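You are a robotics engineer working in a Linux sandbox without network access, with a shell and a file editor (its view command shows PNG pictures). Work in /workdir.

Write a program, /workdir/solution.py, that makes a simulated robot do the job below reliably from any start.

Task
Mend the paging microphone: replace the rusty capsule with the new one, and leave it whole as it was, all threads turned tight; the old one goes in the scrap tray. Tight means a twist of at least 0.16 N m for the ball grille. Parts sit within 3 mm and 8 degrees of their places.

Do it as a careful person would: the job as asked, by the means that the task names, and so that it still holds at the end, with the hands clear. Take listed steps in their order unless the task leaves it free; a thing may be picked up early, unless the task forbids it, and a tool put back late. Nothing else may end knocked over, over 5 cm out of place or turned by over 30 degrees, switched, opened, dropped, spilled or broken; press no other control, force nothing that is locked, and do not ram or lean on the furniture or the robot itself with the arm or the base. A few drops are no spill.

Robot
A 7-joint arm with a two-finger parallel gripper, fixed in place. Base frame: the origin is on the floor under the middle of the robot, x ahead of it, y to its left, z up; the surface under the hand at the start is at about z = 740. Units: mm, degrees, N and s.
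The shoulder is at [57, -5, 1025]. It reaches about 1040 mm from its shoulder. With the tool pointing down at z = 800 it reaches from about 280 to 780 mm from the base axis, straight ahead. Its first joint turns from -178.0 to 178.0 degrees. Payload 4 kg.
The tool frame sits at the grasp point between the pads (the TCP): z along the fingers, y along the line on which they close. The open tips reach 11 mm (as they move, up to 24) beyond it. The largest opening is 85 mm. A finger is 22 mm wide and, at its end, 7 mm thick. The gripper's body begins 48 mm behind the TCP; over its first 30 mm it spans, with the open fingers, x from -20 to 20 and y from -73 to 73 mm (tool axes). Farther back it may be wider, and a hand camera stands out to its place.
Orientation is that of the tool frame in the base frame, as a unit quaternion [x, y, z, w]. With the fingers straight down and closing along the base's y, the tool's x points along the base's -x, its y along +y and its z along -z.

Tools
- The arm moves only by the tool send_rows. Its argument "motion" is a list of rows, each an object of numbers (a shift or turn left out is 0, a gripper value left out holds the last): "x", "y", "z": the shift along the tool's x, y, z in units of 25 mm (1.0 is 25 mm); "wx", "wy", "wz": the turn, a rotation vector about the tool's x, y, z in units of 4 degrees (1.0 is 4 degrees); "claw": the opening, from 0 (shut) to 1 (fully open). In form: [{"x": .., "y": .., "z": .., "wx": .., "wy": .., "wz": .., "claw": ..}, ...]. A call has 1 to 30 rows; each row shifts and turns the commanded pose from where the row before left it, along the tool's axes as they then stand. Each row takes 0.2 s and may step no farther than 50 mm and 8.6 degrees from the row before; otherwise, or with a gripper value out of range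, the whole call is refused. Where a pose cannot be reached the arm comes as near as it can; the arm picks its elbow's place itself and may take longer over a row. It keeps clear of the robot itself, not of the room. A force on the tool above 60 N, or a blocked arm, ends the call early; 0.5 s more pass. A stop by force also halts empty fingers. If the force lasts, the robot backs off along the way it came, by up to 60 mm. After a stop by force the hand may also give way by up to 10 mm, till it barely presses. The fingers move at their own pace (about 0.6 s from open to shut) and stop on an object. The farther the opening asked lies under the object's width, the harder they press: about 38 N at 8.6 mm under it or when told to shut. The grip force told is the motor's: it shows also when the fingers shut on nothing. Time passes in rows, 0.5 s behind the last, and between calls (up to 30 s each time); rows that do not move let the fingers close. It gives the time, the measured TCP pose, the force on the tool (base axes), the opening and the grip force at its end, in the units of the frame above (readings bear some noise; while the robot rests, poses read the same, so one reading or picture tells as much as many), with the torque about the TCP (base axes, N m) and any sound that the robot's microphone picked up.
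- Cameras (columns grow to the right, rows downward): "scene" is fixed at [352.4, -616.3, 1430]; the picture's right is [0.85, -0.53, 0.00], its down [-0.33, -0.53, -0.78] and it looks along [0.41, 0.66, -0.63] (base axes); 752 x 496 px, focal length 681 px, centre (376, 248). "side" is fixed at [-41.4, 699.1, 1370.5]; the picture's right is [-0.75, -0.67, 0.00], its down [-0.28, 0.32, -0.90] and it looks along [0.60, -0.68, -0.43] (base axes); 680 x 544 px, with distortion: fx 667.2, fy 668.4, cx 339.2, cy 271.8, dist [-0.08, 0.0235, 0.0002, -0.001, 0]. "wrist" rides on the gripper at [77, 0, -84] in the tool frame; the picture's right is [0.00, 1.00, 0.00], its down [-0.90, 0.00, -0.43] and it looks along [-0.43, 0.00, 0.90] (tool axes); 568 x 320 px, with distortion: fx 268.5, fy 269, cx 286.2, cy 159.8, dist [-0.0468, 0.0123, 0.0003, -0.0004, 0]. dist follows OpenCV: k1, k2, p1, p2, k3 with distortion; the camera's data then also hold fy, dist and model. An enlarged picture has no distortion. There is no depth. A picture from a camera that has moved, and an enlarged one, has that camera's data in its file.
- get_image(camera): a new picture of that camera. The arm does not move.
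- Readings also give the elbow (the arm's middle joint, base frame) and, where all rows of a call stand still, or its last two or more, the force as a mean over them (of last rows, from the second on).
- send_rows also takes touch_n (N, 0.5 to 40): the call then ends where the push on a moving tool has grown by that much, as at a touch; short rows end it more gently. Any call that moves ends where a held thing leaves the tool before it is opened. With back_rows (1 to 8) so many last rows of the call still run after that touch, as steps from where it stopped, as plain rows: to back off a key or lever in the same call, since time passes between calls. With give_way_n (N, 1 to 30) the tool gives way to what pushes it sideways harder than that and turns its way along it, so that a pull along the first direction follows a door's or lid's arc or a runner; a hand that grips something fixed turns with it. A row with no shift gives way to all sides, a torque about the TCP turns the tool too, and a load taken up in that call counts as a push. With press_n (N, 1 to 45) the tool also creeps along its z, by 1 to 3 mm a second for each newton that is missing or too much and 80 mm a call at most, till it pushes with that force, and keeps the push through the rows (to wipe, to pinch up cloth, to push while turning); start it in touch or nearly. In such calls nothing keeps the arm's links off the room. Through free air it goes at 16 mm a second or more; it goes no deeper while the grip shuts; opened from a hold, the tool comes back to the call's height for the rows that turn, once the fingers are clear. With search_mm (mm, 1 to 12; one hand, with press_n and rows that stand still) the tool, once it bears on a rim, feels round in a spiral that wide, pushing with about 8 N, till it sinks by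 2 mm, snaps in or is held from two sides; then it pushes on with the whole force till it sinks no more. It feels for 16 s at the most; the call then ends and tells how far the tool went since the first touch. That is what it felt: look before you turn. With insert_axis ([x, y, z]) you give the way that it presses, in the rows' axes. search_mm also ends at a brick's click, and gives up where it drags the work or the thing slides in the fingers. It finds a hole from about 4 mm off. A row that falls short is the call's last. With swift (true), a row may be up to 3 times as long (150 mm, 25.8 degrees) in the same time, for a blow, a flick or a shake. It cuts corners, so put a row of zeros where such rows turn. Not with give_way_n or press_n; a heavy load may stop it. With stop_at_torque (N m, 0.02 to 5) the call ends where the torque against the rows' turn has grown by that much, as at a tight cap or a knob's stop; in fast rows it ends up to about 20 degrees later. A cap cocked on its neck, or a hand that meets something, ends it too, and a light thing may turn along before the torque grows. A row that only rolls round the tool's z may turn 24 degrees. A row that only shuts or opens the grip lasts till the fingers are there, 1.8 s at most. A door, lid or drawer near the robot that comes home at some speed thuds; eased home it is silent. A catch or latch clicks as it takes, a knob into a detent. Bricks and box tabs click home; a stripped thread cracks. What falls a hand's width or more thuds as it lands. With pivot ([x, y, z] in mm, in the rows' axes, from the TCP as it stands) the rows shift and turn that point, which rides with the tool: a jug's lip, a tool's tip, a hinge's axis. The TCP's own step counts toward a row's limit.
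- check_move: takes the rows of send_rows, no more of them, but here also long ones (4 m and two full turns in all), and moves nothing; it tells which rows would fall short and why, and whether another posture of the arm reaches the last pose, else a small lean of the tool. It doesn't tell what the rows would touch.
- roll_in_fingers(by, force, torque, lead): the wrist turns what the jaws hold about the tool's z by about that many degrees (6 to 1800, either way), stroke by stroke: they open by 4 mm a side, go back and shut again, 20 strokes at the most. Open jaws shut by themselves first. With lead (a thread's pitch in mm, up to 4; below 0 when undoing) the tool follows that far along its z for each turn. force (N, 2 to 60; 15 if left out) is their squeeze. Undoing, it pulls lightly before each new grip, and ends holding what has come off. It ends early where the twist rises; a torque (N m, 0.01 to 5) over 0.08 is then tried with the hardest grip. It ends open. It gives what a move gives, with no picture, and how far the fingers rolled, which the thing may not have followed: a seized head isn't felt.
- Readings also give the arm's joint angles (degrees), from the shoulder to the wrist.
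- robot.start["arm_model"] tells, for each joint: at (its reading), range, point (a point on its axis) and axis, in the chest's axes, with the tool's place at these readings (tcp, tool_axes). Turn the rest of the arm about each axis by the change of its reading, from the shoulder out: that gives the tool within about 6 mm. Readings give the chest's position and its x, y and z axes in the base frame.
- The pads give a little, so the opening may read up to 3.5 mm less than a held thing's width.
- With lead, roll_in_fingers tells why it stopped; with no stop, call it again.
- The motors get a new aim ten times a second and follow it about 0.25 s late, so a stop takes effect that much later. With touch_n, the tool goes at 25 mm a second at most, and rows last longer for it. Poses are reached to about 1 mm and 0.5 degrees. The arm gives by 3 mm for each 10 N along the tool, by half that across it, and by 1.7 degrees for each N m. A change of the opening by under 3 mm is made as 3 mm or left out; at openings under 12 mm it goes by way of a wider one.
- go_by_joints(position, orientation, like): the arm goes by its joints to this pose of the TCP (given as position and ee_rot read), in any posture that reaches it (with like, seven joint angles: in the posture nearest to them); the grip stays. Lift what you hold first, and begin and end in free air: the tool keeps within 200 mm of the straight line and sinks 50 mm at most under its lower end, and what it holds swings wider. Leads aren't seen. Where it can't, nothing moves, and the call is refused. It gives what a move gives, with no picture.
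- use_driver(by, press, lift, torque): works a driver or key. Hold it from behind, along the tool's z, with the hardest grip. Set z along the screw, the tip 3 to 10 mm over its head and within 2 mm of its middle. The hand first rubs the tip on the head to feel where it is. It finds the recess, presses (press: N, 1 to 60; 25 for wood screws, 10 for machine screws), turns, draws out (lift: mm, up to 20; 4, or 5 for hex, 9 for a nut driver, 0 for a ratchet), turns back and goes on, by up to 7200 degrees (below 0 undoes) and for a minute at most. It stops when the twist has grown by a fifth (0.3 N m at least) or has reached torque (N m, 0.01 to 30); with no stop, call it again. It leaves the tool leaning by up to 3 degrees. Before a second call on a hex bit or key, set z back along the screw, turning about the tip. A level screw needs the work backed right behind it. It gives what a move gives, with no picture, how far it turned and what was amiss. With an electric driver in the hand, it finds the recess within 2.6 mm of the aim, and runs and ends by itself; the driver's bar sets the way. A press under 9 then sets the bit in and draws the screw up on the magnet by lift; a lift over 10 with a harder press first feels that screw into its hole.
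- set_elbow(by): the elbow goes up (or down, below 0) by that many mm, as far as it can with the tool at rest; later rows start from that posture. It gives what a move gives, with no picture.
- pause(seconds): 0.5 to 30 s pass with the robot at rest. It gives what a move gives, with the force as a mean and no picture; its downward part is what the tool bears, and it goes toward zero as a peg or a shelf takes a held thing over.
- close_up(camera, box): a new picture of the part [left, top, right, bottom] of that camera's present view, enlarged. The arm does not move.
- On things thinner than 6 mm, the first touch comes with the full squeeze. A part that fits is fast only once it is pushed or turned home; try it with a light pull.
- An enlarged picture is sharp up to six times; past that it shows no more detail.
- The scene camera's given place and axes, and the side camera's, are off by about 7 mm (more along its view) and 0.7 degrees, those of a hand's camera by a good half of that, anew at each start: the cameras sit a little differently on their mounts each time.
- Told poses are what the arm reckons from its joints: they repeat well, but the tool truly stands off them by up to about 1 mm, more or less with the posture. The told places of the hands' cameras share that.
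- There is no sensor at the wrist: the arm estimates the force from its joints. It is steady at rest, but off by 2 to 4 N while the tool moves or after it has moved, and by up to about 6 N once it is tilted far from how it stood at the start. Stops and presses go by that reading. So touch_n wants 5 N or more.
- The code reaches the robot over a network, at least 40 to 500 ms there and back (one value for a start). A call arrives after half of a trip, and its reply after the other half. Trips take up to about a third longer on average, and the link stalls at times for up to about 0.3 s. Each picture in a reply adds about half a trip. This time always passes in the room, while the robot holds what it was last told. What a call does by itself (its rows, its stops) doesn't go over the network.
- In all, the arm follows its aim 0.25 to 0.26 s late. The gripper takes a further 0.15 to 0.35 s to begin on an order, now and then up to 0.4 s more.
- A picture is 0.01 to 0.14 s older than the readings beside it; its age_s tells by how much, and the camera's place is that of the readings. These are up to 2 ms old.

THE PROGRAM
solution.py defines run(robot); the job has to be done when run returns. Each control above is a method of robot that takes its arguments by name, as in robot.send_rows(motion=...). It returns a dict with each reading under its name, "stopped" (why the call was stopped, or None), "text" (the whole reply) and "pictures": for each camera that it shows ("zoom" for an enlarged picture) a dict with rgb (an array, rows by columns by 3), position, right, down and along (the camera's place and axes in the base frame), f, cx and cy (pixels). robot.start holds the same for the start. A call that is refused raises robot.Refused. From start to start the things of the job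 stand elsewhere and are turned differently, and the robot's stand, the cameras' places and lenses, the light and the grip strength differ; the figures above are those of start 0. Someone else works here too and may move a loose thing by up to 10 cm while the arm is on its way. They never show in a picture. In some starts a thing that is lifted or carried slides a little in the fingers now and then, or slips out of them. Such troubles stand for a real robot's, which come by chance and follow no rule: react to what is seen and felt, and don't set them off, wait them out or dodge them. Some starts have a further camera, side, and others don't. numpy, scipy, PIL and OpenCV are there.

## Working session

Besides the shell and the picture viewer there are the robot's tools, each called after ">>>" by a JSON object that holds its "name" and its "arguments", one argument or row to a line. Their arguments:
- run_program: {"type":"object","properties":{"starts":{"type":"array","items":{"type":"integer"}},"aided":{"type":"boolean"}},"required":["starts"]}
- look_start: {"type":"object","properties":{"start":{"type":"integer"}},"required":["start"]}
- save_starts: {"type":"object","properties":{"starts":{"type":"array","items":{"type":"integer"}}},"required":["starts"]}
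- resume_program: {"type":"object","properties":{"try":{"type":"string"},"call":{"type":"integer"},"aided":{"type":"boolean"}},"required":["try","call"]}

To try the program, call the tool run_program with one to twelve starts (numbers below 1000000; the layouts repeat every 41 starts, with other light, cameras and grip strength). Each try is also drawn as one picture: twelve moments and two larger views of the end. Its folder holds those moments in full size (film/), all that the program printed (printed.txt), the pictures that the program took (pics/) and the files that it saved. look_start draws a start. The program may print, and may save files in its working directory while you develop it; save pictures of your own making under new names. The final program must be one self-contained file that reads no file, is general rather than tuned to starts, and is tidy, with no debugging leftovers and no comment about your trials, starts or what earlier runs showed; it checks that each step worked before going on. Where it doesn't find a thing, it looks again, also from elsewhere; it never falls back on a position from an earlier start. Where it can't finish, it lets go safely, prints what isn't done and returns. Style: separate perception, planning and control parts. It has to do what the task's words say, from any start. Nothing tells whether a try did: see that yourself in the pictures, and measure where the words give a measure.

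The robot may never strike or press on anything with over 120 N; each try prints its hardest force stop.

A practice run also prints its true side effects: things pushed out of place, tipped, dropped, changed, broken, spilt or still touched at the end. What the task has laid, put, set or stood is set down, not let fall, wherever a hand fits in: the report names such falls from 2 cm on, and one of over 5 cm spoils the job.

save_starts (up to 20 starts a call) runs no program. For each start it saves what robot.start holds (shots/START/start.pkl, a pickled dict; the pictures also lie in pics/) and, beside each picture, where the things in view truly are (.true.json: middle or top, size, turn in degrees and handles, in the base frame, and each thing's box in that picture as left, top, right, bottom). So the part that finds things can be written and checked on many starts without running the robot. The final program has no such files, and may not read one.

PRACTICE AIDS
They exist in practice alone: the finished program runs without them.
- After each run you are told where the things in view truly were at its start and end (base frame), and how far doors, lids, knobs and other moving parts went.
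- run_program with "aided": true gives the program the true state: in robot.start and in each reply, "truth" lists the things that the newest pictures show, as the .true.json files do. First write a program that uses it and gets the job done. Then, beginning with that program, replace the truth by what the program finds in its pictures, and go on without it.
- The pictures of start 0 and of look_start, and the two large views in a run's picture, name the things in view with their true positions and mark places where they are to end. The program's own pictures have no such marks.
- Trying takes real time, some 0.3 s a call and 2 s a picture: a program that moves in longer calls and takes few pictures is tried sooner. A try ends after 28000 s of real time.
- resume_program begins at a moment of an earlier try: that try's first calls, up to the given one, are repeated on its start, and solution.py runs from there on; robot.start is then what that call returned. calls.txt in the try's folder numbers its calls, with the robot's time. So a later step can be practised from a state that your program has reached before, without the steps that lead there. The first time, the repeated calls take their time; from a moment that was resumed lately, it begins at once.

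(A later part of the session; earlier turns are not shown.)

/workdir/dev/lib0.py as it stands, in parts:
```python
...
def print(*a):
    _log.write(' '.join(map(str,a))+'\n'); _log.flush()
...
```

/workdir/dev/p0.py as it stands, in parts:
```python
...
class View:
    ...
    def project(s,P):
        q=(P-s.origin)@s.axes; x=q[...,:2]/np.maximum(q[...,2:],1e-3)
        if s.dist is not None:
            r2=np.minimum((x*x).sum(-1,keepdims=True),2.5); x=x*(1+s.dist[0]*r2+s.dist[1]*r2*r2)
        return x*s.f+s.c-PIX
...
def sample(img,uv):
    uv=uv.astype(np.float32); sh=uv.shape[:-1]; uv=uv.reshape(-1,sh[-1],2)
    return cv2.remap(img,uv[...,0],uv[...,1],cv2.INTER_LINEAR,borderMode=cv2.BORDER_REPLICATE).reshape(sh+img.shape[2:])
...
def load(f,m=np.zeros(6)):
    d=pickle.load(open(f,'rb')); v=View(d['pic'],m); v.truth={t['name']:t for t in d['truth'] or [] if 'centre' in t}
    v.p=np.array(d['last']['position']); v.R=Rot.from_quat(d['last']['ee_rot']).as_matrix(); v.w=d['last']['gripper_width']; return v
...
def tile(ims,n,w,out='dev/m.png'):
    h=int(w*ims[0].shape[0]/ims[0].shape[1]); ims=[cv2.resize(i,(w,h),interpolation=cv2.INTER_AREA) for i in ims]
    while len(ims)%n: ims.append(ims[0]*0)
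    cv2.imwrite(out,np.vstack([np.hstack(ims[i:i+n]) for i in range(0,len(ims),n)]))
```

```bash
cd /workdir && cat dev/e6.py dev/e8.py dev/summ.py dev/t1.py; nproc; free -g; python3 -c "import cv2, scipy, numpy; print(cv2.__version__, scipy.__version__, numpy.__version__)"
```

```text
def run(robot):
    a=Arm(robot); g=a.at('grille'); c=a.at('new capsule'); az=azim(g); m=np.r_[g[:2],0]
    u=m/np.linalg.norm(m)
    a.do('go_by_joints',position=list(m-120*u+[0,0,1040]),orientation=list(down(az).as_quat()),like=[az,30,0,70,0,80,0])
    a.pic('survey')
    a.move(m+[0,0,935],down(az))
    for i,d in enumerate((0,-90,-60,None,90,60)):
        if d is None: a.roll(150); continue
        if d: a.roll(d)
        a.pic(f'cal{i}'); a.zoom(f'calz{i}','wrist',m+[0,0,820],62)
        if i==0:
            a.zoom('hand_s','scene',a.p+[0,0,70],140);a.zoom('hand_d','side',a.p+[0,0,70],140)
            a.zoom('capz','wrist',c,40); a.show('new')
    a.move(m+[0,0,868])
    for k in range(7):
        a.grip(0); a.roll(-300)
        r=a.move(a.cp+[0,0,7],step=2,touch_n=6); a.zoom(f'un{k}','wrist',a.p,45); a.show('grille')
        if not r['stopped']: break
        a.grip(66); a.move(m+[0,0,868+0.8*(k+1)]); a.roll(300)
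    def carry(name,to,z,tag):
        a.move(np.r_[a.cp[:2],z]); a.zoom(tag+'a','wrist',a.p+[0,0,-12],40); a.show(name)
        a.move(np.r_[to[:2],z],down(azim(to))); a.zoom(tag+'b','wrist',a.p+[0,0,-12],40); a.show(name)
        a.move(to+[0,0,15]); a.move(to-[0,0,10],step=5,touch_n=5); a.zoom(tag+'c','wrist',a.p+[0,0,-12],40); a.show(name)
    carry('grille',m+[-150,70,772],925,'g'); a.grip(85); a.move(np.r_[a.cp[:2],860]); a.zoom('gpark','wrist',m+[-150,70,764],60)
    a.move(np.r_[a.cp[:2],925]); a.move(m+[0,0,925],down(az),claw=50); a.zoom('foam','wrist',m+[0,0,855],35)
    a.move(m+[0,0,875]); a.grip(22)
    carry('foam',m+[-150,-50,769],915,'f'); a.grip(50); a.move(np.r_[a.cp[:2],840]); a.zoom('fpark','wrist',m+[-150,-50,755],40)
    a.move(np.r_[a.cp[:2],925]); a.move(m+[0,0,925],down(az),claw=50); a.zoom('rusty','wrist',m+[0,0,855],35)
    a.move(m+[0,0,874]); a.grip(0)
    carry('rusty',m+[5,170,787],895,'r'); a.grip(45); a.move(np.r_[a.cp[:2],900]); a.pic('tray')
    a.move(m+[0,0,900],down(az),claw=85); a.zoom('socket','wrist',m+[0,0,846],35); a.pic('all'); a.pic('scene','scene'); a.show('new'); a.show('grille'); a.show('foam')
    if a.thing('new'): c=a.at('new')
    n=np.linalg.norm(c[:2]); p=np.r_[c[:2]*min(1,720/n),890]
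    a.move(p,down(azim(p))); a.pic('cap0'); a.zoom('cap1','wrist',c,35); a.show('new')
    a.roll(-90); a.zoom('cap2','wrist',c,35); a.roll(180); a.zoom('cap3','wrist',c,35)
def run(robot):
    a=Arm(robot); g=a.at('grille'); az=azim(g); m=np.r_[g[:2],0]; key=tuple(g[:2].astype(int))
    heard=lambda r:[l for l in r['text'].split('\n') if 'heard' in l or 'stopped' in l]
    def turns(n,d,tag):
        for i in range(n):
            r=robot.send_rows(motion=[{'wz':d/4},{},{},{}]); a.last=r; a.cR=a.cR*Rot.from_rotvec([0,0,d],degrees=True); a.zoom('w','wrist',m+[0,0,800],70)
            log(tag,round((a.R*down(0).inv()).as_rotvec(degrees=True)[2],1),'Tz',r['ft_torque'][2],'grille',a.thing('grille')['yaw'],'mic',a.thing('paging') and a.thing('paging')['yaw'],r['gripper_width'],heard(r))
    def steps(n,dz,tag):
        for i in range(n):
            a.cp=a.cp+[0,0,dz]; r=robot.send_rows(motion=[{'z':-dz/25},{},{},{}]); a.last=r
            log(tag,round(a.cp[2],1),r['position'][2],(r['mean force'] if 'mean force' in r else r['force'])[2],r['gripper_width'],heard(r))
    a.do('go_by_joints',position=list(m+[-80,0,1000]),orientation=list(down(az).as_quat()),like=[az,30,0,70,0,80,0])
    a.move(m+[0,0,935]); a.move(m+[0,0,868])
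    if key==(585,-70):
        a.grip(0); turns(30,3,'tighten')
    elif key==(635,-220):
        a.grip(0); turns(14,-3,'loosen'); a.roll(-60); turns(3,3,'free'); a.grip(66)
        r=a.do('roll_in_fingers',by=720,force=30,lead=1.0,torque=0.22); log(r['text'][-300:]); a.pic('w'); a.show('grille'); a.show('paging'); a.sync()
        a.grip(0); turns(8,2,'more'); turns(14,-3,'loosen')
    else:
        a.roll(150)
        for k in range(4):
            a.grip(0); a.roll(-300)
            if k<3: a.grip(66); a.move(m+[0,0,868+0.8*(k+1)]); a.roll(300)
        a.move(m+[0,0,925],step=8,give_way_n=2); a.move(m+[-150,70,925],down(az)); a.move(m+[-150,70,785]);  a.move(m+[-150,70,760],step=5,touch_n=5); a.grip(85); a.sync()
        a.move(m+[-150,70,925]); a.move(m+[0,0,925],claw=50); a.move(m+[0,0,875]); a.grip(24 if key==(685,-120) else 25.5)
        steps(7,1,'fpull'); a.zoom('f1','side',m+[0,0,860],40); a.show('foam'); a.show('rusty')
        a.move(m+[0,0,915],step=5); a.pic('w'); a.show('foam'); a.show('rusty'); a.move(m+[0,0,884],step=4); steps(11,-1.5,'fpush'); a.pic('w'); a.show('foam')
        a.move(a.p); a.grip(50); a.sync(); a.move(m+[0,0,910]); a.grip(0); a.move(m+[0,0,890],step=3,touch_n=5); steps(7,-2.5,'ftop'); a.move(m+[0,0,910],claw=50); a.pic('w'); a.show('foam')
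        a.move(m+[0,0,875]); a.grip(25.5); steps(7,1,'fpull'); a.move(m+[0,0,915],step=5); a.pic('w'); a.show('foam'); a.show('rusty')
        a.move(m+[-150,-50,915]); a.move(m+[-150,-50,771]); a.grip(50); a.move(m+[-150,-50,915]); a.move(m+[0,0,915]); a.move(m+[0,0,876]); a.grip(0)
        steps(7,1,'cpull'); a.move(m+[0,0,876],step=1); steps(10,-2.5,'cpush'); a.move(a.p); steps(7,1,'cpull')
import pickle, json, glob, os, numpy as np, cv2
for s in sorted(int(x) for x in os.listdir('shots')):
    d=pickle.load(open(f'shots/{s}/start.pkl','rb'))
    T={}
    for f in glob.glob(f'shots/{s}/pics/*.true.json'):
        for t in json.load(open(f))['things']:
            if 'centre' in t: T[t['name']]=t
    print(s, d['position'], d['ee_rot'], list(d['pictures']), np.round(d['pictures']['scene']['position']), d['joint angles'])
    for n,t in sorted(T.items()): print('     ',n,t['centre'],t['size'],t['yaw'],t['tilt'],t['foot_top_z'])
import sys; sys.path.insert(0,'dev')
from p0 import *
ims=[]
for s in (1,2,4,20):
    for n,ev in (('calz1',speckle),('gpark',speckle),('ga',speckle),('fa',yellowness),('cap1',blueness)):
        v=load(f'runs/009_start{s}/{n}.pkl'); v.range=np.linalg.norm(v.truth['ball grille']['centre']-v.origin) if ev is speckle else 0
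        ims.append(draw(v,np.zeros((0,3)),ev=ev))
        x=v.evidence(ev); print(s,n,np.round(np.percentile(x,[5,50,97]),2),end=' | ')
    print()
tile(ims,5,380)
2
               total        used        free      shared  buff/cache   available
Mem:               3           0           3           0           0           3
Swap:              0           0           0
4.12.0 1.16.1 2.3.5
```

View /workdir/start0/pics/000_scene.png

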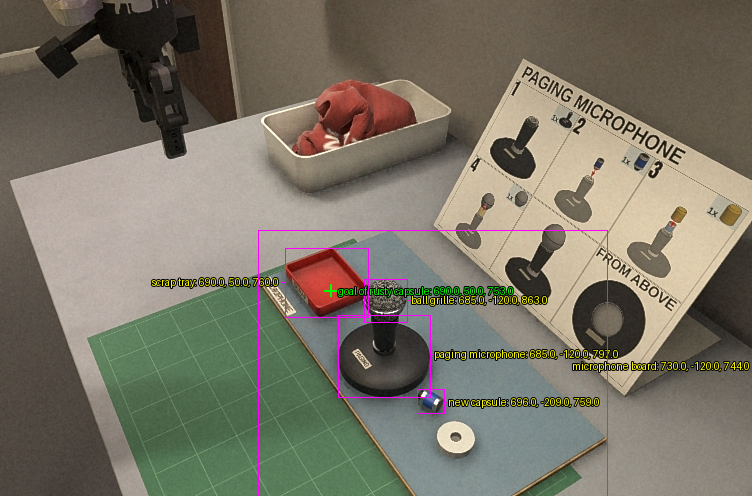

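View /workdir/start0/pics/000_wrist.png

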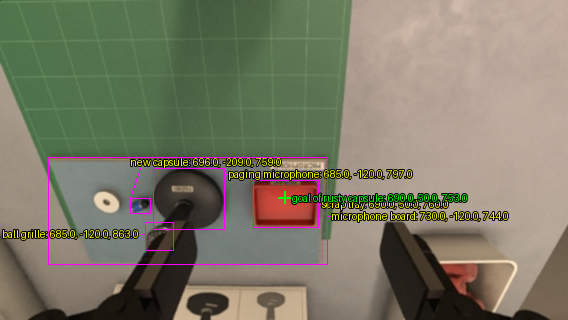

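```bash
cd /workdir && ls runs/009_start1 dev/src && cat dev/mm.py && python3 dev/mm.py dev/m.png 6 320 $(for n in survey cal0 calz0 calz1 calz4 un0 ga gb gc gpark foam fa fb fpark rusty ra rc tray socket all cap0 cap1 cap2 cap3; do echo runs/009_start1/$n.png; done); python3 dev/summ.py | grep -E "^[0-9]|new caps|paging|holder" | cut -c1-170 | head -130
```

```text
dev/src:

runs/009_start1:
all.pkl
all.png
cal0.pkl
cal0.png
cal1.pkl
cal1.png
cal2.pkl
cal2.png
cal4.pkl
cal4.png
cal5.pkl
cal5.png
calls.txt
calz0.pkl
calz0.png
calz1.pkl
calz1.png
calz2.pkl
calz2.png
calz4.pkl
calz4.png
calz5.pkl
calz5.png
cap0.pkl
cap0.png
cap1.pkl
cap1.png
cap2.pkl
cap2.png
cap3.pkl
cap3.png
capz.pkl
capz.png
fa.pkl
fa.png
fb.pkl
fb.png
fc.pkl
fc.png
film
film.png
foam.pkl
foam.png
fpark.pkl
fpark.png
ga.pkl
ga.png
gb.pkl
gb.png
gc.pkl
gc.png
gpark.pkl
gpark.png
hand_d.pkl
hand_d.png
hand_s.pkl
hand_s.png
log.txt
pics
printed.txt
ra.pkl
ra.png
rb.pkl
rb.png
rc.pkl
rc.png
rusty.pkl
rusty.png
scene.pkl
scene.png
socket.pkl
socket.png
solution.py
survey.pkl
survey.png
tray.pkl
tray.png
un0.pkl
un0.png
un1.pkl
un1.png
un2.pkl
un2.png
un3.pkl
un3.png
import sys,cv2,numpy as np
# usage: mm.py out cols width files...
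out,n,w=sys.argv[1],int(sys.argv[2]),int(sys.argv[3]); ims=[]
h=None
for f in sys.argv[4:]:
    im=cv2.imread(f)
    if im is None: print('missing',f); continue
    if h is None: h=int(w*im.shape[0]/im.shape[1])
    s=min(w/im.shape[1],h/im.shape[0]); im=cv2.resize(im,None,fx=s,fy=s,interpolation=cv2.INTER_AREA if s<1 else cv2.INTER_CUBIC)
    c=np.zeros((h,w,3),np.uint8); c[:min(h,im.shape[0]),:min(w,im.shape[1])]=im[:h,:w]
    cv2.putText(c,'/'.join(f.split('/')[-2:])[-34:-4],(4,16),0,0.5,(0,255,255),1); ims.append(c)
while len(ims)%n: ims.append(ims[0]*0)
cv2.imwrite(out,np.vstack([np.hstack(ims[i:i+n]) for i in range(0,len(ims),n)]))
0 [502.3, 52.9, 1069.6] [0.0, 1.0, 0.001, 0.0] ['scene', 'wrist', 'side'] [ 352. -616. 1430.] [-31.9, 32.2, -67.6, 78.2, 29.6, 88.5, 147.0]
      new capsule [696.0, -209.0, 759.0] [20.0, 20.0, 31.0] 106.0 90 [749.0, 769.0]
      paging microphone [685.0, -120.0, 797.0] [120.0, 120.0, 97.0] -90.0 0 [749.0, 846.0]
1 [416.5, 207.4, 1116.3] [0.0, 1.0, 0.001, 0.0] ['scene', 'wrist', 'side'] [ 129. -438. 1495.] [11.3, 15.3, -25.7, 77.4, 6.5, 88.8, 143.6]
      new capsule [586.0, 16.0, 759.0] [20.0, 20.0, 31.0] -128.0 90 [749.0, 769.0]
2 [490.6, 142.0, 1046.9] [0.0, 1.0, -0.002, 0.0] ['scene', 'wrist', 'side'] [ -24. -724. 1731.] [-11.7, 27.3, -48.0, 80.1, 20.3, 81.6, 143.9]
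      new capsule [649.0, -335.0, 759.0] [20.0, 20.0, 31.0] 12.0 90 [749.0, 769.0]
3 [369.6, -272.5, 1140.3] [-0.001, 1.0, 0.001, 0.0] ['scene', 'wrist', 'side'] [ 194.  391. 1343.] [-26.1, 13.7, 21.3, 74.1, -5.0, 93.2, -133.4]
      new capsule [690.0, -320.0, 769.0] [20.0, 20.0, 31.0] -90.0 0 [753.0, 784.0]
4 [415.1, -198.3, 1111.2] [0.001, 1.0, 0.0, 0.001] ['scene', 'wrist', 'side'] [  40.  406. 1702.] [-5.8, 13.2, 31.3, 80.9, -6.9, 87.7, -143.5]
      new capsule [690.0, -291.0, 759.0] [20.0, 20.0, 31.0] -96.0 90 [747.0, 771.0]
      paging microphone [685.0, -220.0, 797.0] [120.0, 120.0, 97.0] -90.0 0 [749.0, 846.0]
5 [459.2, 18.4, 1103.5] [-0.001, 1.0, 0.0, -0.001] ['scene', 'wrist', 'side'] [ 343. -586. 1462.] [-41.9, 23.6, -67.6, 81.0, 21.7, 89.7, 156.0]
      new capsule [690.0, -270.0, 769.0] [20.0, 20.0, 31.0] -90.0 0 [753.0, 784.0]
      paging microphone [685.0, -120.0, 797.0] [120.0, 120.0, 97.0] -90.0 0 [749.0, 846.0]
6 [268.2, -264.3, 1128.7] [0.0, 1.0, 0.0, -0.001] ['scene', 'wrist', 'side'] [ 386. -601. 1606.] [-49.7, 3.0, 2.5, 88.3, -0.1, 88.9, -127.9]
      new capsule [590.0, -320.0, 769.0] [20.0, 20.0, 31.0] -90.0 0 [753.0, 784.0]
7 [425.1, -175.5, 1071.7] [0.0, 1.0, 0.0, 0.0] ['scene', 'wrist', 'side'] [ 135.  381. 1333.] [3.6, 14.5, 38.7, 87.7, -9.1, 81.0, -144.3]
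      capsule holder [590.0, -270.0, 754.0] [44.0, 44.0, 11.0] -90.0 0 [749.0, 760.0]
      new capsule [613.0, -342.0, 759.0] [20.0, 20.0, 31.0] 94.0 90 [749.0, 769.0]
      paging microphone [585.0, -120.0, 797.0] [120.0, 120.0, 97.0] -90.0 0 [749.0, 846.0]
8 [453.4, -76.6, 1134.7] [0.0, 1.0, 0.0, 0.0] ['scene', 'wrist', 'side'] [ 332. -566. 1518.] [15.9, 12.7, 35.9, 77.7, -7.4, 91.9, -160.9]
      new capsule [690.0, -320.0, 769.0] [20.0, 20.0, 31.0] -90.0 0 [753.0, 784.0]
      paging microphone [685.0, -170.0, 797.0] [120.0, 120.0, 97.0] -90.0 0 [749.0, 846.0]
9 [382.4, 194.9, 1090.4] [0.0, 1.0, 0.0, 0.0] ['scene', 'wrist', 'side'] [ 348. -616. 1571.] [-1.7, 12.4, -41.0, 87.5, 8.2, 83.1, 140.4]
      new capsule [540.0, -320.0, 769.0] [20.0, 20.0, 31.0] -90.0 0 [753.0, 784.0]
10 [339.9, -316.2, 1117.7] [0.0, 1.0, 0.0, 0.002] ['scene', 'wrist', 'side'] [ 361.  194. 1545.] [-32.6, 15.0, 22.4, 76.7, -5.8, 89.4, -125.6]
      new capsule [632.0, -496.0, 759.0] [20.0, 20.0, 31.0] 34.0 90 [749.0, 769.0]
11 [396.6, -232.7, 1129.6] [0.0, 1.0, 0.0, 0.001] ['scene', 'wrist', 'side'] [ 349. -505. 1587.] [-14.3, 13.4, 27.7, 77.0, -6.2, 91.1, -138.8]
      new capsule [703.0, -318.0, 759.0] [20.0, 20.0, 31.0] 54.0 90 [749.0, 769.0]
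12 [522.7, 149.1, 1088.6] [0.0, 1.0, 0.0, 0.0] ['scene', 'wrist', 'side'] [ 290. -419. 1559.] [-7.1, 30.4, -45.9, 66.7, 21.3, 91.0, 145.8]
      new capsule [650.0, -306.0, 759.0] [20.0, 20.0, 31.0] 52.0 90 [749.0, 769.0]
      paging microphone [635.0, -120.0, 797.0] [120.0, 120.0, 97.0] -90.0 0 [749.0, 846.0]
13 [456.5, -58.5, 1111.3] [0.0, 1.0, 0.0, 0.0] ['scene', 'wrist', 'side'] [ 305. -722. 1412.] [19.7, 12.8, 37.0, 81.9, -7.7, 87.7, -163.1]
      new capsule [688.0, -416.0, 759.0] [20.0, 20.0, 31.0] -134.0 90 [749.0, 769.0]
      paging microphone [685.0, -220.0, 797.0] [120.0, 120.0, 97.0] -90.0 0 [749.0, 846.0]
14 [357.2, 117.9, 1135.6] [0.0, 1.0, 0.0, 0.0] ['scene', 'wrist', 'side'] [ 346. -560. 1597.] [126.0, -24.3, 73.7, 90.9, 23.4, 95.8, 128.8]
      new capsule [601.0, -281.0, 759.0] [20.0, 20.0, 31.0] 68.0 90 [749.0, 769.0]
15 [437.4, 142.7, 1127.2] [0.0, 1.0, 0.001, 0.001] ['scene', 'wrist', 'side'] [ 137. -746. 1750.] [-12.6, 17.4, -47.1, 76.6, 12.6, 91.2, 147.1]
      new capsule [652.0, -306.0, 759.0] [20.0, 20.0, 31.0] 161.0 90 [747.0, 771.0]
16 [250.1, -358.9, 1085.3] [0.0, 1.0, -0.001, 0.0] ['scene', 'wrist', 'side'] [ 381.  344. 1647.] [-61.0, 12.9, 1.7, 84.4, -0.4, 82.6, -117.3]
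      new capsule [701.0, -327.0, 759.0] [20.0, 20.0, 31.0] 145.0 90 [749.0, 769.0]
17 [255.9, -388.7, 1051.8] [0.001, 1.0, -0.001, 0.0] ['scene', 'wrist', 'side'] [  97.  607. 1664.] [-62.7, 17.6, 1.0, 84.3, -0.3, 78.1, -116.4]
      capsule holder [540.0, -320.0, 754.0] [44.0, 44.0, 11.0] -90.0 0 [749.0, 760.0]
      new capsule [535.0, -380.0, 759.0] [20.0, 20.0, 31.0] 119.0 90 [749.0, 769.0]
18 [458.2, 43.2, 1100.1] [0.0, 1.0, -0.002, 0.001] ['scene', 'wrist', 'side'] [ 188. -774. 1884.] [-38.0, 23.4, -66.9, 81.6, 21.6, 88.9, 152.5]
      new capsule [590.0, -420.0, 769.0] [20.0, 20.0, 31.0] -90.0 0 [753.0, 784.0]
19 [486.6, -241.5, 1073.3] [0.0, 1.0, 0.0, 0.0] ['scene', 'wrist', 'side'] [ 374.  430. 1475.] [-9.2, 26.7, 34.9, 70.4, -14.9, 87.3, -138.1]
      capsule holder [640.0, -270.0, 754.0] [44.0, 44.0, 11.0] -90.0 0 [749.0, 760.0]
      new capsule [643.0, -213.0, 759.0] [20.0, 20.0, 31.0] 20.0 90 [749.0, 769.0]
      paging microphone [635.0, -120.0, 797.0] [120.0, 120.0, 97.0] -90.0 0 [749.0, 846.0]
20 [315.2, -334.8, 1041.2] [0.0, 1.0, 0.0, 0.0] ['scene', 'wrist', 'side'] [ 180.  687. 1751.] [-52.1, 16.0, 1.2, 88.4, -0.3, 75.5, -126.8]
      new capsule [735.0, -155.0, 759.0] [20.0, 20.0, 31.0] 66.0 90 [749.0, 769.0]
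21 [207.9, -415.5, 1056.6] [-0.001, 1.0, 0.0, 0.0] ['scene', 'wrist', 'side'] [ 392.  464. 1445.] [-68.7, 18.2, 2.7, 82.5, -0.9, 79.3, -108.5]
      new capsule [631.0, -422.0, 759.0] [20.0, 20.0, 31.0] 89.0 90 [749.0, 769.0]
22 [364.8, 93.6, 1140.0] [0.001, 1.0, 0.0, 0.0] ['scene', 'wrist', 'side'] [ 362.  452. 1469.] [118.8, -21.3, 75.0, 90.2, 20.6, 95.1, 137.0]
      new capsule [590.0, -320.0, 769.0] [20.0, 20.0, 31.0] -90.0 0 [753.0, 784.0]
23 [460.1, 1.4, 1108.6] [-0.001, 1.0, -0.001, 0.0] ['scene', 'wrist', 'side'] [ 145.  885. 1505.] [54.2, 33.5, 96.2, 83.2, -33.7, 99.1, -142.6]
      capsule holder [540.0, -220.0, 754.0] [44.0, 44.0, 11.0] -90.0 0 [749.0, 760.0]
      new capsule [540.0, -220.0, 769.0] [20.0, 20.0, 31.0] -90.0 0 [753.0, 784.0]
      paging microphone [535.0, -70.0, 797.0] [120.0, 120.0, 97.0] -90.0 0 [749.0, 846.0]
24 [459.0, -88.1, 1119.9] [0.0, 1.0, 0.0, 0.0] ['scene', 'wrist', 'side'] [ 242.  309. 1361.] [10.4, 13.5, 30.8, 78.9, -6.8, 89.4, -160.2]
      new capsule [598.0, -452.0, 759.0] [20.0, 20.0, 31.0] -79.0 90 [748.0, 770.0]
      paging microphone [585.0, -270.0, 797.0] [120.0, 120.0, 97.0] -90.0 0 [749.0, 846.0]
25 [460.3, 83.5, 1098.2] [0.0, 1.0, 0.0, 0.001] ['scene', 'wrist', 'side'] [ 419. -682. 1515.] [-35.1, 34.4, -85.0, 80.2, 34.4, 95.2, 134.7]
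      new capsule [650.0, -358.0, 759.0] [20.0, 20.0, 31.0] -116.0 90 [745.0, 773.0]
26 [372.1, 54.7, 1136.7] [-0.001, 1.0, 0.0, -0.001] ['scene', 'wrist', 'side'] [  95.  827. 1518.] [-58.3, 25.1, -100.8, 88.0, 24.7, 96.4, 139.4]
      new capsule [495.0, -123.0, 752.0] [20.0, 20.0, 31.0] 167.0 64 [735.0, 770.0]
27 [421.4, 185.1, 1109.0] [-0.001, 1.0, 0.001, 0.003] ['scene', 'wrist', 'side'] [ 536.  567. 1467.] [-1.7, 16.2, -39.4, 79.7, 10.3, 87.4, 143.0]
      new capsule [682.0, -317.0, 759.0] [20.0, 20.0, 31.0] 33.0 90 [749.0, 769.0]
28 [437.7, -274.3, 1093.3] [-0.001, 1.0, 0.0, -0.001] ['scene', 'wrist', 'side'] [ 366. -566. 1473.] [-19.2, 22.1, 26.9, 71.8, -9.7, 88.4, -135.3]
      capsule holder [690.0, -220.0, 754.0] [44.0, 44.0, 11.0] -90.0 0 [749.0, 760.0]
      new capsule [744.0, -293.0, 759.0] [20.0, 20.0, 31.0] -81.0 90 [749.0, 769.0]
29 [457.7, 42.6, 1042.5] [0.0, 1.0, 0.0, 0.0] ['scene', 'wrist', 'side'] [ -72. -679. 1498.] [-40.2, 27.9, -70.8, 90.4, 26.6, 80.8, 147.2]
      new capsule [698.0, -218.0, 759.0] [20.0, 20.0, 31.0] -92.0 90 [749.0, 769.0]
      paging microphone [685.0, -120.0, 797.0] [120.0, 120.0, 97.0] -90.0 0 [749.0, 846.0]
30 [459.9, 15.4, 1050.0] [0.0, 1.0, 0.001, 0.001] ['scene', 'wrist', 'side'] [ 167. -824. 1778.] [128.5, -42.1, 83.4, 92.5, 41.8, 92.5, 135.0]
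      new capsule [536.0, -260.0, 759.0] [20.0, 20.0, 31.0] -87.0 90 [749.0, 769.0]
      paging microphone [535.0, -170.0, 797.0] [120.0, 120.0, 97.0] -90.0 0 [749.0, 846.0]
31 [424.0, 26.4, 1088.8] [0.0, 1.0, -0.001, 0.002] ['scene', 'wrist', 'side'] [ 482.  480. 1324.] [121.5, -29.4, 85.3, 92.5, 29.5, 90.1, 143.3]
      new capsule [695.0, -408.0, 759.0] [20.0, 20.0, 31.0] 85.0 90 [749.0, 769.0]
32 [440.1, -17.2, 1069.0] [0.0, 1.0, 0.0, 0.001] ['scene', 'wrist', 'side'] [ 299. -739. 1437.] [-130.2, -37.7, -81.7, 89.9, -37.4, 95.1, -133.3]
      new capsule [539.0, -314.0, 759.0] [20.0, 20.0, 31.0] -75.0 90 [749.0, 769.0]
      paging microphone [535.0, -220.0, 797.0] [120.0, 120.0, 97.0] -90.0 0 [749.0, 846.0]
33 [219.3, -305.9, 1124.8] [0.0, 1.0, 0.0, 0.001] ['scene', 'wrist', 'side'] [ 156. -787. 1497.] [-61.7, 4.1, 1.2, 87.8, -0.2, 88.1, -117.0]
      new capsule [686.0, -470.0, 755.0] [20.0, 20.0, 31.0] -91.0 116 [739.0, 772.0]
34 [331.3, -339.6, 1058.7] [-0.001, 1.0, 0.0, -0.001] ['scene', 'wrist', 'side'] [ 215. -849. 1763.] [-50.2, 17.4, 1.9, 83.3, -0.5, 79.4, -127.9]
      capsule holder [590.0, -320.0, 754.0] [44.0, 44.0, 11.0] -90.0 0 [749.0, 760.0]
      new capsule [597.0, -357.0, 759.0] [20.0, 20.0, 31.0] 87.0 90 [749.0, 769.0]
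      paging microphone [585.0, -170.0, 797.0] [120.0, 120.0, 97.0] -90.0 0 [749.0, 846.0]
35 [453.6, 78.9, 1046.9] [-0.001, 1.0, 0.0, 0.0] ['scene', 'wrist', 'side'] [ 126. -718. 1781.] [-34.2, 26.9, -68.9, 89.6, 25.3, 81.0, 143.4]
      new capsule [686.0, -395.0, 759.0] [20.0, 20.0, 31.0] 106.0 90 [749.0, 769.0]
      paging microphone [685.0, -170.0, 797.0] [120.0, 120.0, 97.0] -90.0 0 [749.0, 846.0]
36 [501.5, -206.3, 1045.9] [0.0, 1.0, 0.0, 0.0] ['scene', 'wrist', 'side'] [  42. -845. 1806.] [-3.5, 26.9, 35.9, 75.4, -15.5, 82.5, -141.6]
      capsule holder [590.0, -420.0, 754.0] [44.0, 44.0, 11.0] -90.0 0 [749.0, 760.0]
      new capsule [609.0, -525.0, 750.0] [20.0, 20.0, 31.0] -78.0 90 [738.0, 762.0]
      paging microphone [585.0, -270.0, 797.0] [120.0, 120.0, 97.0] -90.0 0 [749.0, 846.0]
37 [521.2, 153.7, 1088.8] [-0.001, 1.0, 0.0, 0.0] ['scene', 'wrist', 'side'] [ 344. -533. 1488.] [-6.6, 30.4, -46.0, 66.7, 21.3, 91.1, 145.2]
      new capsule [654.0, -221.0, 759.0] [20.0, 20.0, 31.0] -83.0 90 [749.0, 769.0]
      paging microphone [635.0, -120.0, 797.0] [120.0, 120.0, 97.0] -90.0 0 [749.0, 846.0]
38 [450.5, 92.0, 1074.7] [0.0, 1.0, 0.0, 0.0] ['scene', 'wrist', 'side'] [ 261. -483. 1583.] [-34.0, 28.4, -75.0, 85.4, 27.4, 86.9, 139.4]
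      new capsule [649.0, -418.0, 759.0] [20.0, 20.0, 31.0] 45.0 90 [749.0, 769.0]
39 [388.4, 246.0, 1119.8] [0.0, 1.0, 0.0, 0.0] ['scene', 'wrist', 'side'] [ 251. -702. 1383.] [28.6, 13.6, -10.7, 77.5, 2.5, 89.1, 140.9]
      new capsule [587.0, -350.0, 759.0] [20.0, 20.0, 31.0] -169.0 90 [749.0, 769.0]
```

View /workdir/dev/m.png

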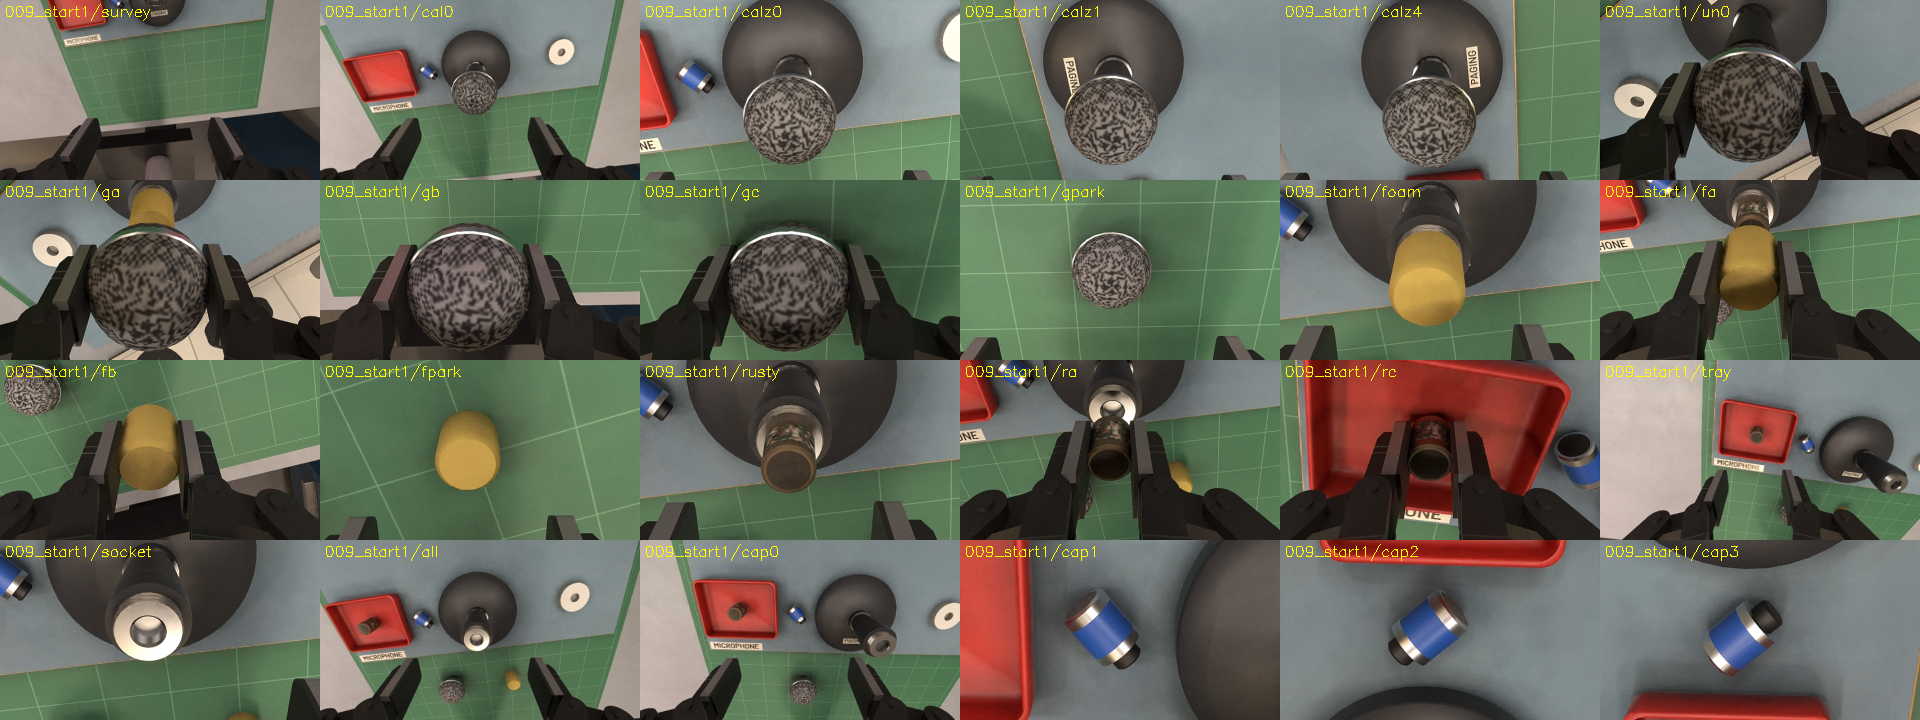

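```bash
cd /workdir && cat > dev/t2.py <<'EOF'
import sys,json,glob; sys.path.insert(0,'dev')
from p0 import *
def truth(s):
    T={}
    for f in glob.glob(f'shots/{s}/pics/*.true.json'):
        for t in json.load(open(f))['things']:
            if 'centre' in t: T[t['name']]=t
    return T
ims=[]
for s in (0,1,3,7,10,17,20,24,33,36,23,28):
    d=pickle.load(open(f'shots/{s}/start.pkl','rb'))
    for cam in ('scene','side'):
        v=View(d['pictures'][cam])
        xs=np.arange(1100,150,-3.); ys=np.arange(500,-850,-3.)
        P=np.stack([*np.meshgrid(xs,ys,indexing='ij'),np.full((len(xs),len(ys)),749.)],-1)
        uv=v.project(P); im=sample(v.rgb,uv); im[~((uv>0)&(uv<v.size-1)).all(-1)]=0
        im=np.ascontiguousarray(im[:,:,::-1].astype(np.uint8)); cv2.putText(im,f'{s} {cam}',(4,16),0,0.5,(0,255,255),1); ims.append(im)
tile(ims,6,330)
EOF
python3 dev/t2.py
```

```text
(no output)
```

View /workdir/dev/m.png

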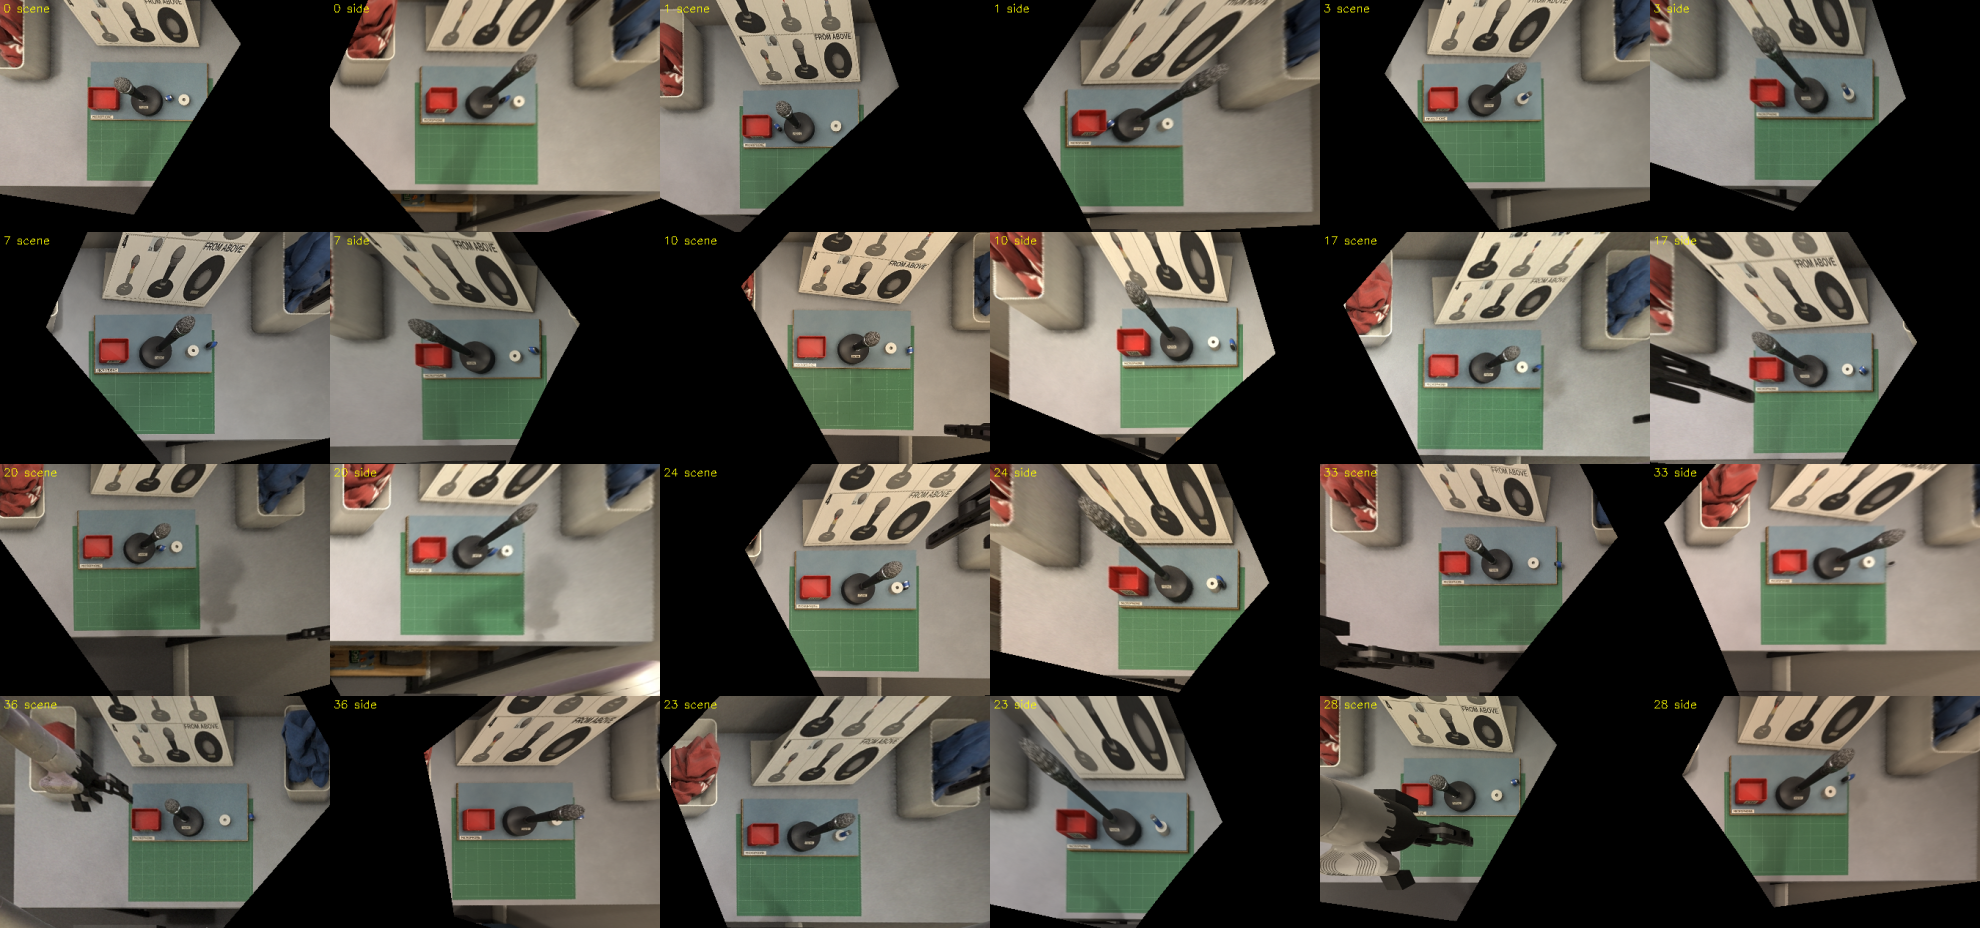

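```bash
cd /workdir && python3 - <<'EOF'
import cv2,numpy as np
ims=[]
for s,n in ((1,'calz1'),(2,'gpark'),(4,'gb'),(20,'foam'),(26,'cap2'),(33,'cap1')):
    im=cv2.imread(f'runs/009_start{s}/{n}.png'); print(im.shape)
    im=(255*(im/255)**0.7).astype(np.uint8); ims.append(cv2.resize(im,(900,507)))
cv2.imwrite('dev/m.png',np.vstack([np.hstack(ims[i:i+2]) for i in (0,2,4)]))
EOF
cat runs/009_start1/pics/*wrist.json | head -c 900; ls runs/009_start1/pics | head; cat runs/009_start1/log.txt | head -20 | cut -c1-260
```

```text
(319, 568, 3)
(319, 568, 3)
(319, 568, 3)
(319, 568, 3)
(319, 568, 3)
(319, 568, 3)
{"position": [339.9, 207.9, 1200.9], "right": [0.0002, 1.0, 0.0019], "down": [0.9026, -0.0011, 0.4305], "along": [0.4305, 0.0016, -0.9026], "f": 268.5, "cx": 286.2, "cy": 159.8, "fy": 269.0, "dist": [-0.0468, 0.0123, 0.0003, -0.0004, 0], "model": "radial", "age_s": 0.038}{"position": [339.9, 207.7, 1200.9], "right": [0.0009, 1.0, 0.0017], "down": [0.9026, -0.0016, 0.4305], "along": [0.4306, 0.0011, -0.9026], "f": 268.5, "cx": 286.2, "cy": 159.8, "fy": 269.0, "dist": [-0.0468, 0.0123, 0.0003, -0.0004, 0], "model": "radial", "age_s": 0.044}{"position": [542.6, -65.7, 1124.0], "right": [-0.1326, -0.9911, -0.0054], "down": [-0.8944, 0.1172, 0.4316], "along": [-0.4272, 0.062, -0.902], "f": 268.5, "cx": 286.2, "cy": 159.8, "fy": 269.0, "dist": [-0.0468, 0.0123, 0.0003, -0.0004, 0], "model": "radial", "age_s": 0.025}{"position": [661.4, -80.3, 1019.9], "right": [-0.1335, -0.9911, 0.0039], "down000_scene.json
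000_scene.png
000_side.json
000_side.png
000_wrist.json
000_wrist.png
001_wrist.json
001_wrist.png
004_wrist.json
004_wrist.png
go_by_joints {} t 8.9 p [466.1, -55.6, 1039.8] F [1.2, -0.5, 0.5] T [0.09, 0.21, 0.02] w 85.2 0.0 q [-21, 16, -18, 90, 5, 75, -4] 
send_rows {} t 11.4 p [585.8, -71.0, 935.3] F [-0.4, 0.7, 0.8] T [-0.45, -0.14, -0.06] w 85.2 0.1 q [-17, 36, -16, 78, 10, 67, -8] 
   truth new ([586.0, 16.0, 759.0], -128.0, 90, 'in hand', [-11.5, -86.9, 176.0])
send_rows {} t 16.2 p [585.0, -71.4, 936.1] F [-1.1, -0.2, 1.0] T [0.0, -0.27, 0.09] w 85.2 0.0 q [-41, 60, -82, 77, 60, 90, 49] 
send_rows {} t 19.2 p [584.8, -71.4, 935.7] F [0.6, 0.3, 0.5] T [-0.11, -0.02, 0.13] w 85.2 0.2 q [-41, 66, -92, 77, 67, 97, 105] 
send_rows {} t 23.0 p [585.3, -71.2, 935.6] F [-0.7, -0.3, 1.2] T [-0.13, -0.17, -0.01] w 85.2 0.1 q [5, 36, 22, 79, -13, 68, 10] 
send_rows {} t 25.0 p [585.6, -70.4, 936.0] F [0.1, 0.6, 0.2] T [-0.17, 0.03, 0.01] w 85.2 0.1 q [30, 58, 86, 80, -58, 91, -48] 
send_rows {} t 27.9 p [585.2, -70.7, 935.8] F [0.2, 0.7, 0.1] T [-0.18, -0.01, 0.0] w 85.2 0.1 q [30, 64, 96, 81, -65, 99, -104] 
send_rows {} t 30.4 p [585.1, -70.8, 868.3] F [0.1, -0.1, 0.6] T [-0.17, 0.0, -0.06] w 85.2 0.1 q [30, 70, 92, 86, -70, 93, -101] 
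send_rows {} t 32.8 p [584.1, -70.2, 869.0] F [-2.2, 2.4, 1.0] T [-0.33, -0.02, 0.1] w 51.2 38.6 q [31, 70, 92, 86, -70, 93, -101] 
send_rows {} t 37.9 p [584.5, -69.5, 869.7] F [-5.8, 5.5, 1.0] T [0.03, -0.37, 0.03] w 51.2 38.2 q [-40, 59, -69, 83, 55, 76, 111] 
send_rows {'touch_n': 6} t 39.6 p [584.5, -69.7, 869.7] F [-4.9, 3.1, 0.0] T [-0.03, -0.33, 0.08] w 51.2 38.9 q [-40, 59, -69, 83, 55, 76, 111] stopped in row 4: the force on the tool changed by as much as was asked; the commanded pos
   truth grille ([585.0, -70.0, 864.0], -148.0, 0, 'in hand', [-0.6, 0.0, 5.7])
send_rows {} t 42.4 p [584.7, -70.1, 870.0] F [-1.6, 0.2, 0.7] T [-0.2, -0.27, -0.09] w 66.8 0.1 q [-40, 58, -69, 83, 55, 76, 111] 
send_rows {} t 43.4 p [586.3, -71.3, 868.8] F [-1.1, -0.3, 1.0] T [-0.25, -0.13, -0.06] w 66.8 0.2 q [-40, 59, -68, 82, 55, 76, 111] 
send_rows {} t 48.6 p [585.6, -72.1, 868.7] F [-0.1, 0.6, 0.2] T [-0.22, 0.07, 0.05] w 66.8 0.0 q [28, 58, 74, 85, -56, 78, -109] 
send_rows {} t 50.7 p [585.0, -70.4, 869.1] F [-2.1, 2.6, 1.2] T [-0.14, -0.18, -0.05] w 50.8 38.4 q [28, 57, 73, 86, -55, 78, -109] 
send_rows {} t 55.8 p [584.9, -70.2, 870.0] F [-3.6, 2.9, -0.9] T [-0.14, -0.26, -0.23] w 50.8 38.1 q [-38, 54, -60, 83, 48, 71, 115] 
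send_rows {'touch_n': 6} t 57.5 p [585.0, -70.3, 870.0] F [-4.4, 2.6, -1.0] T [-0.32, -0.13, -0.26] w 50.8 38.1 q [-38, 54, -61, 83, 48, 71, 115] stopped in row 4: the force on the tool changed by as much as was asked; the commanded pos
   truth grille ([585.0, -71.0, 865.0], 154.0, 0, 'in hand', [-0.4, -0.6, 5.0])
```

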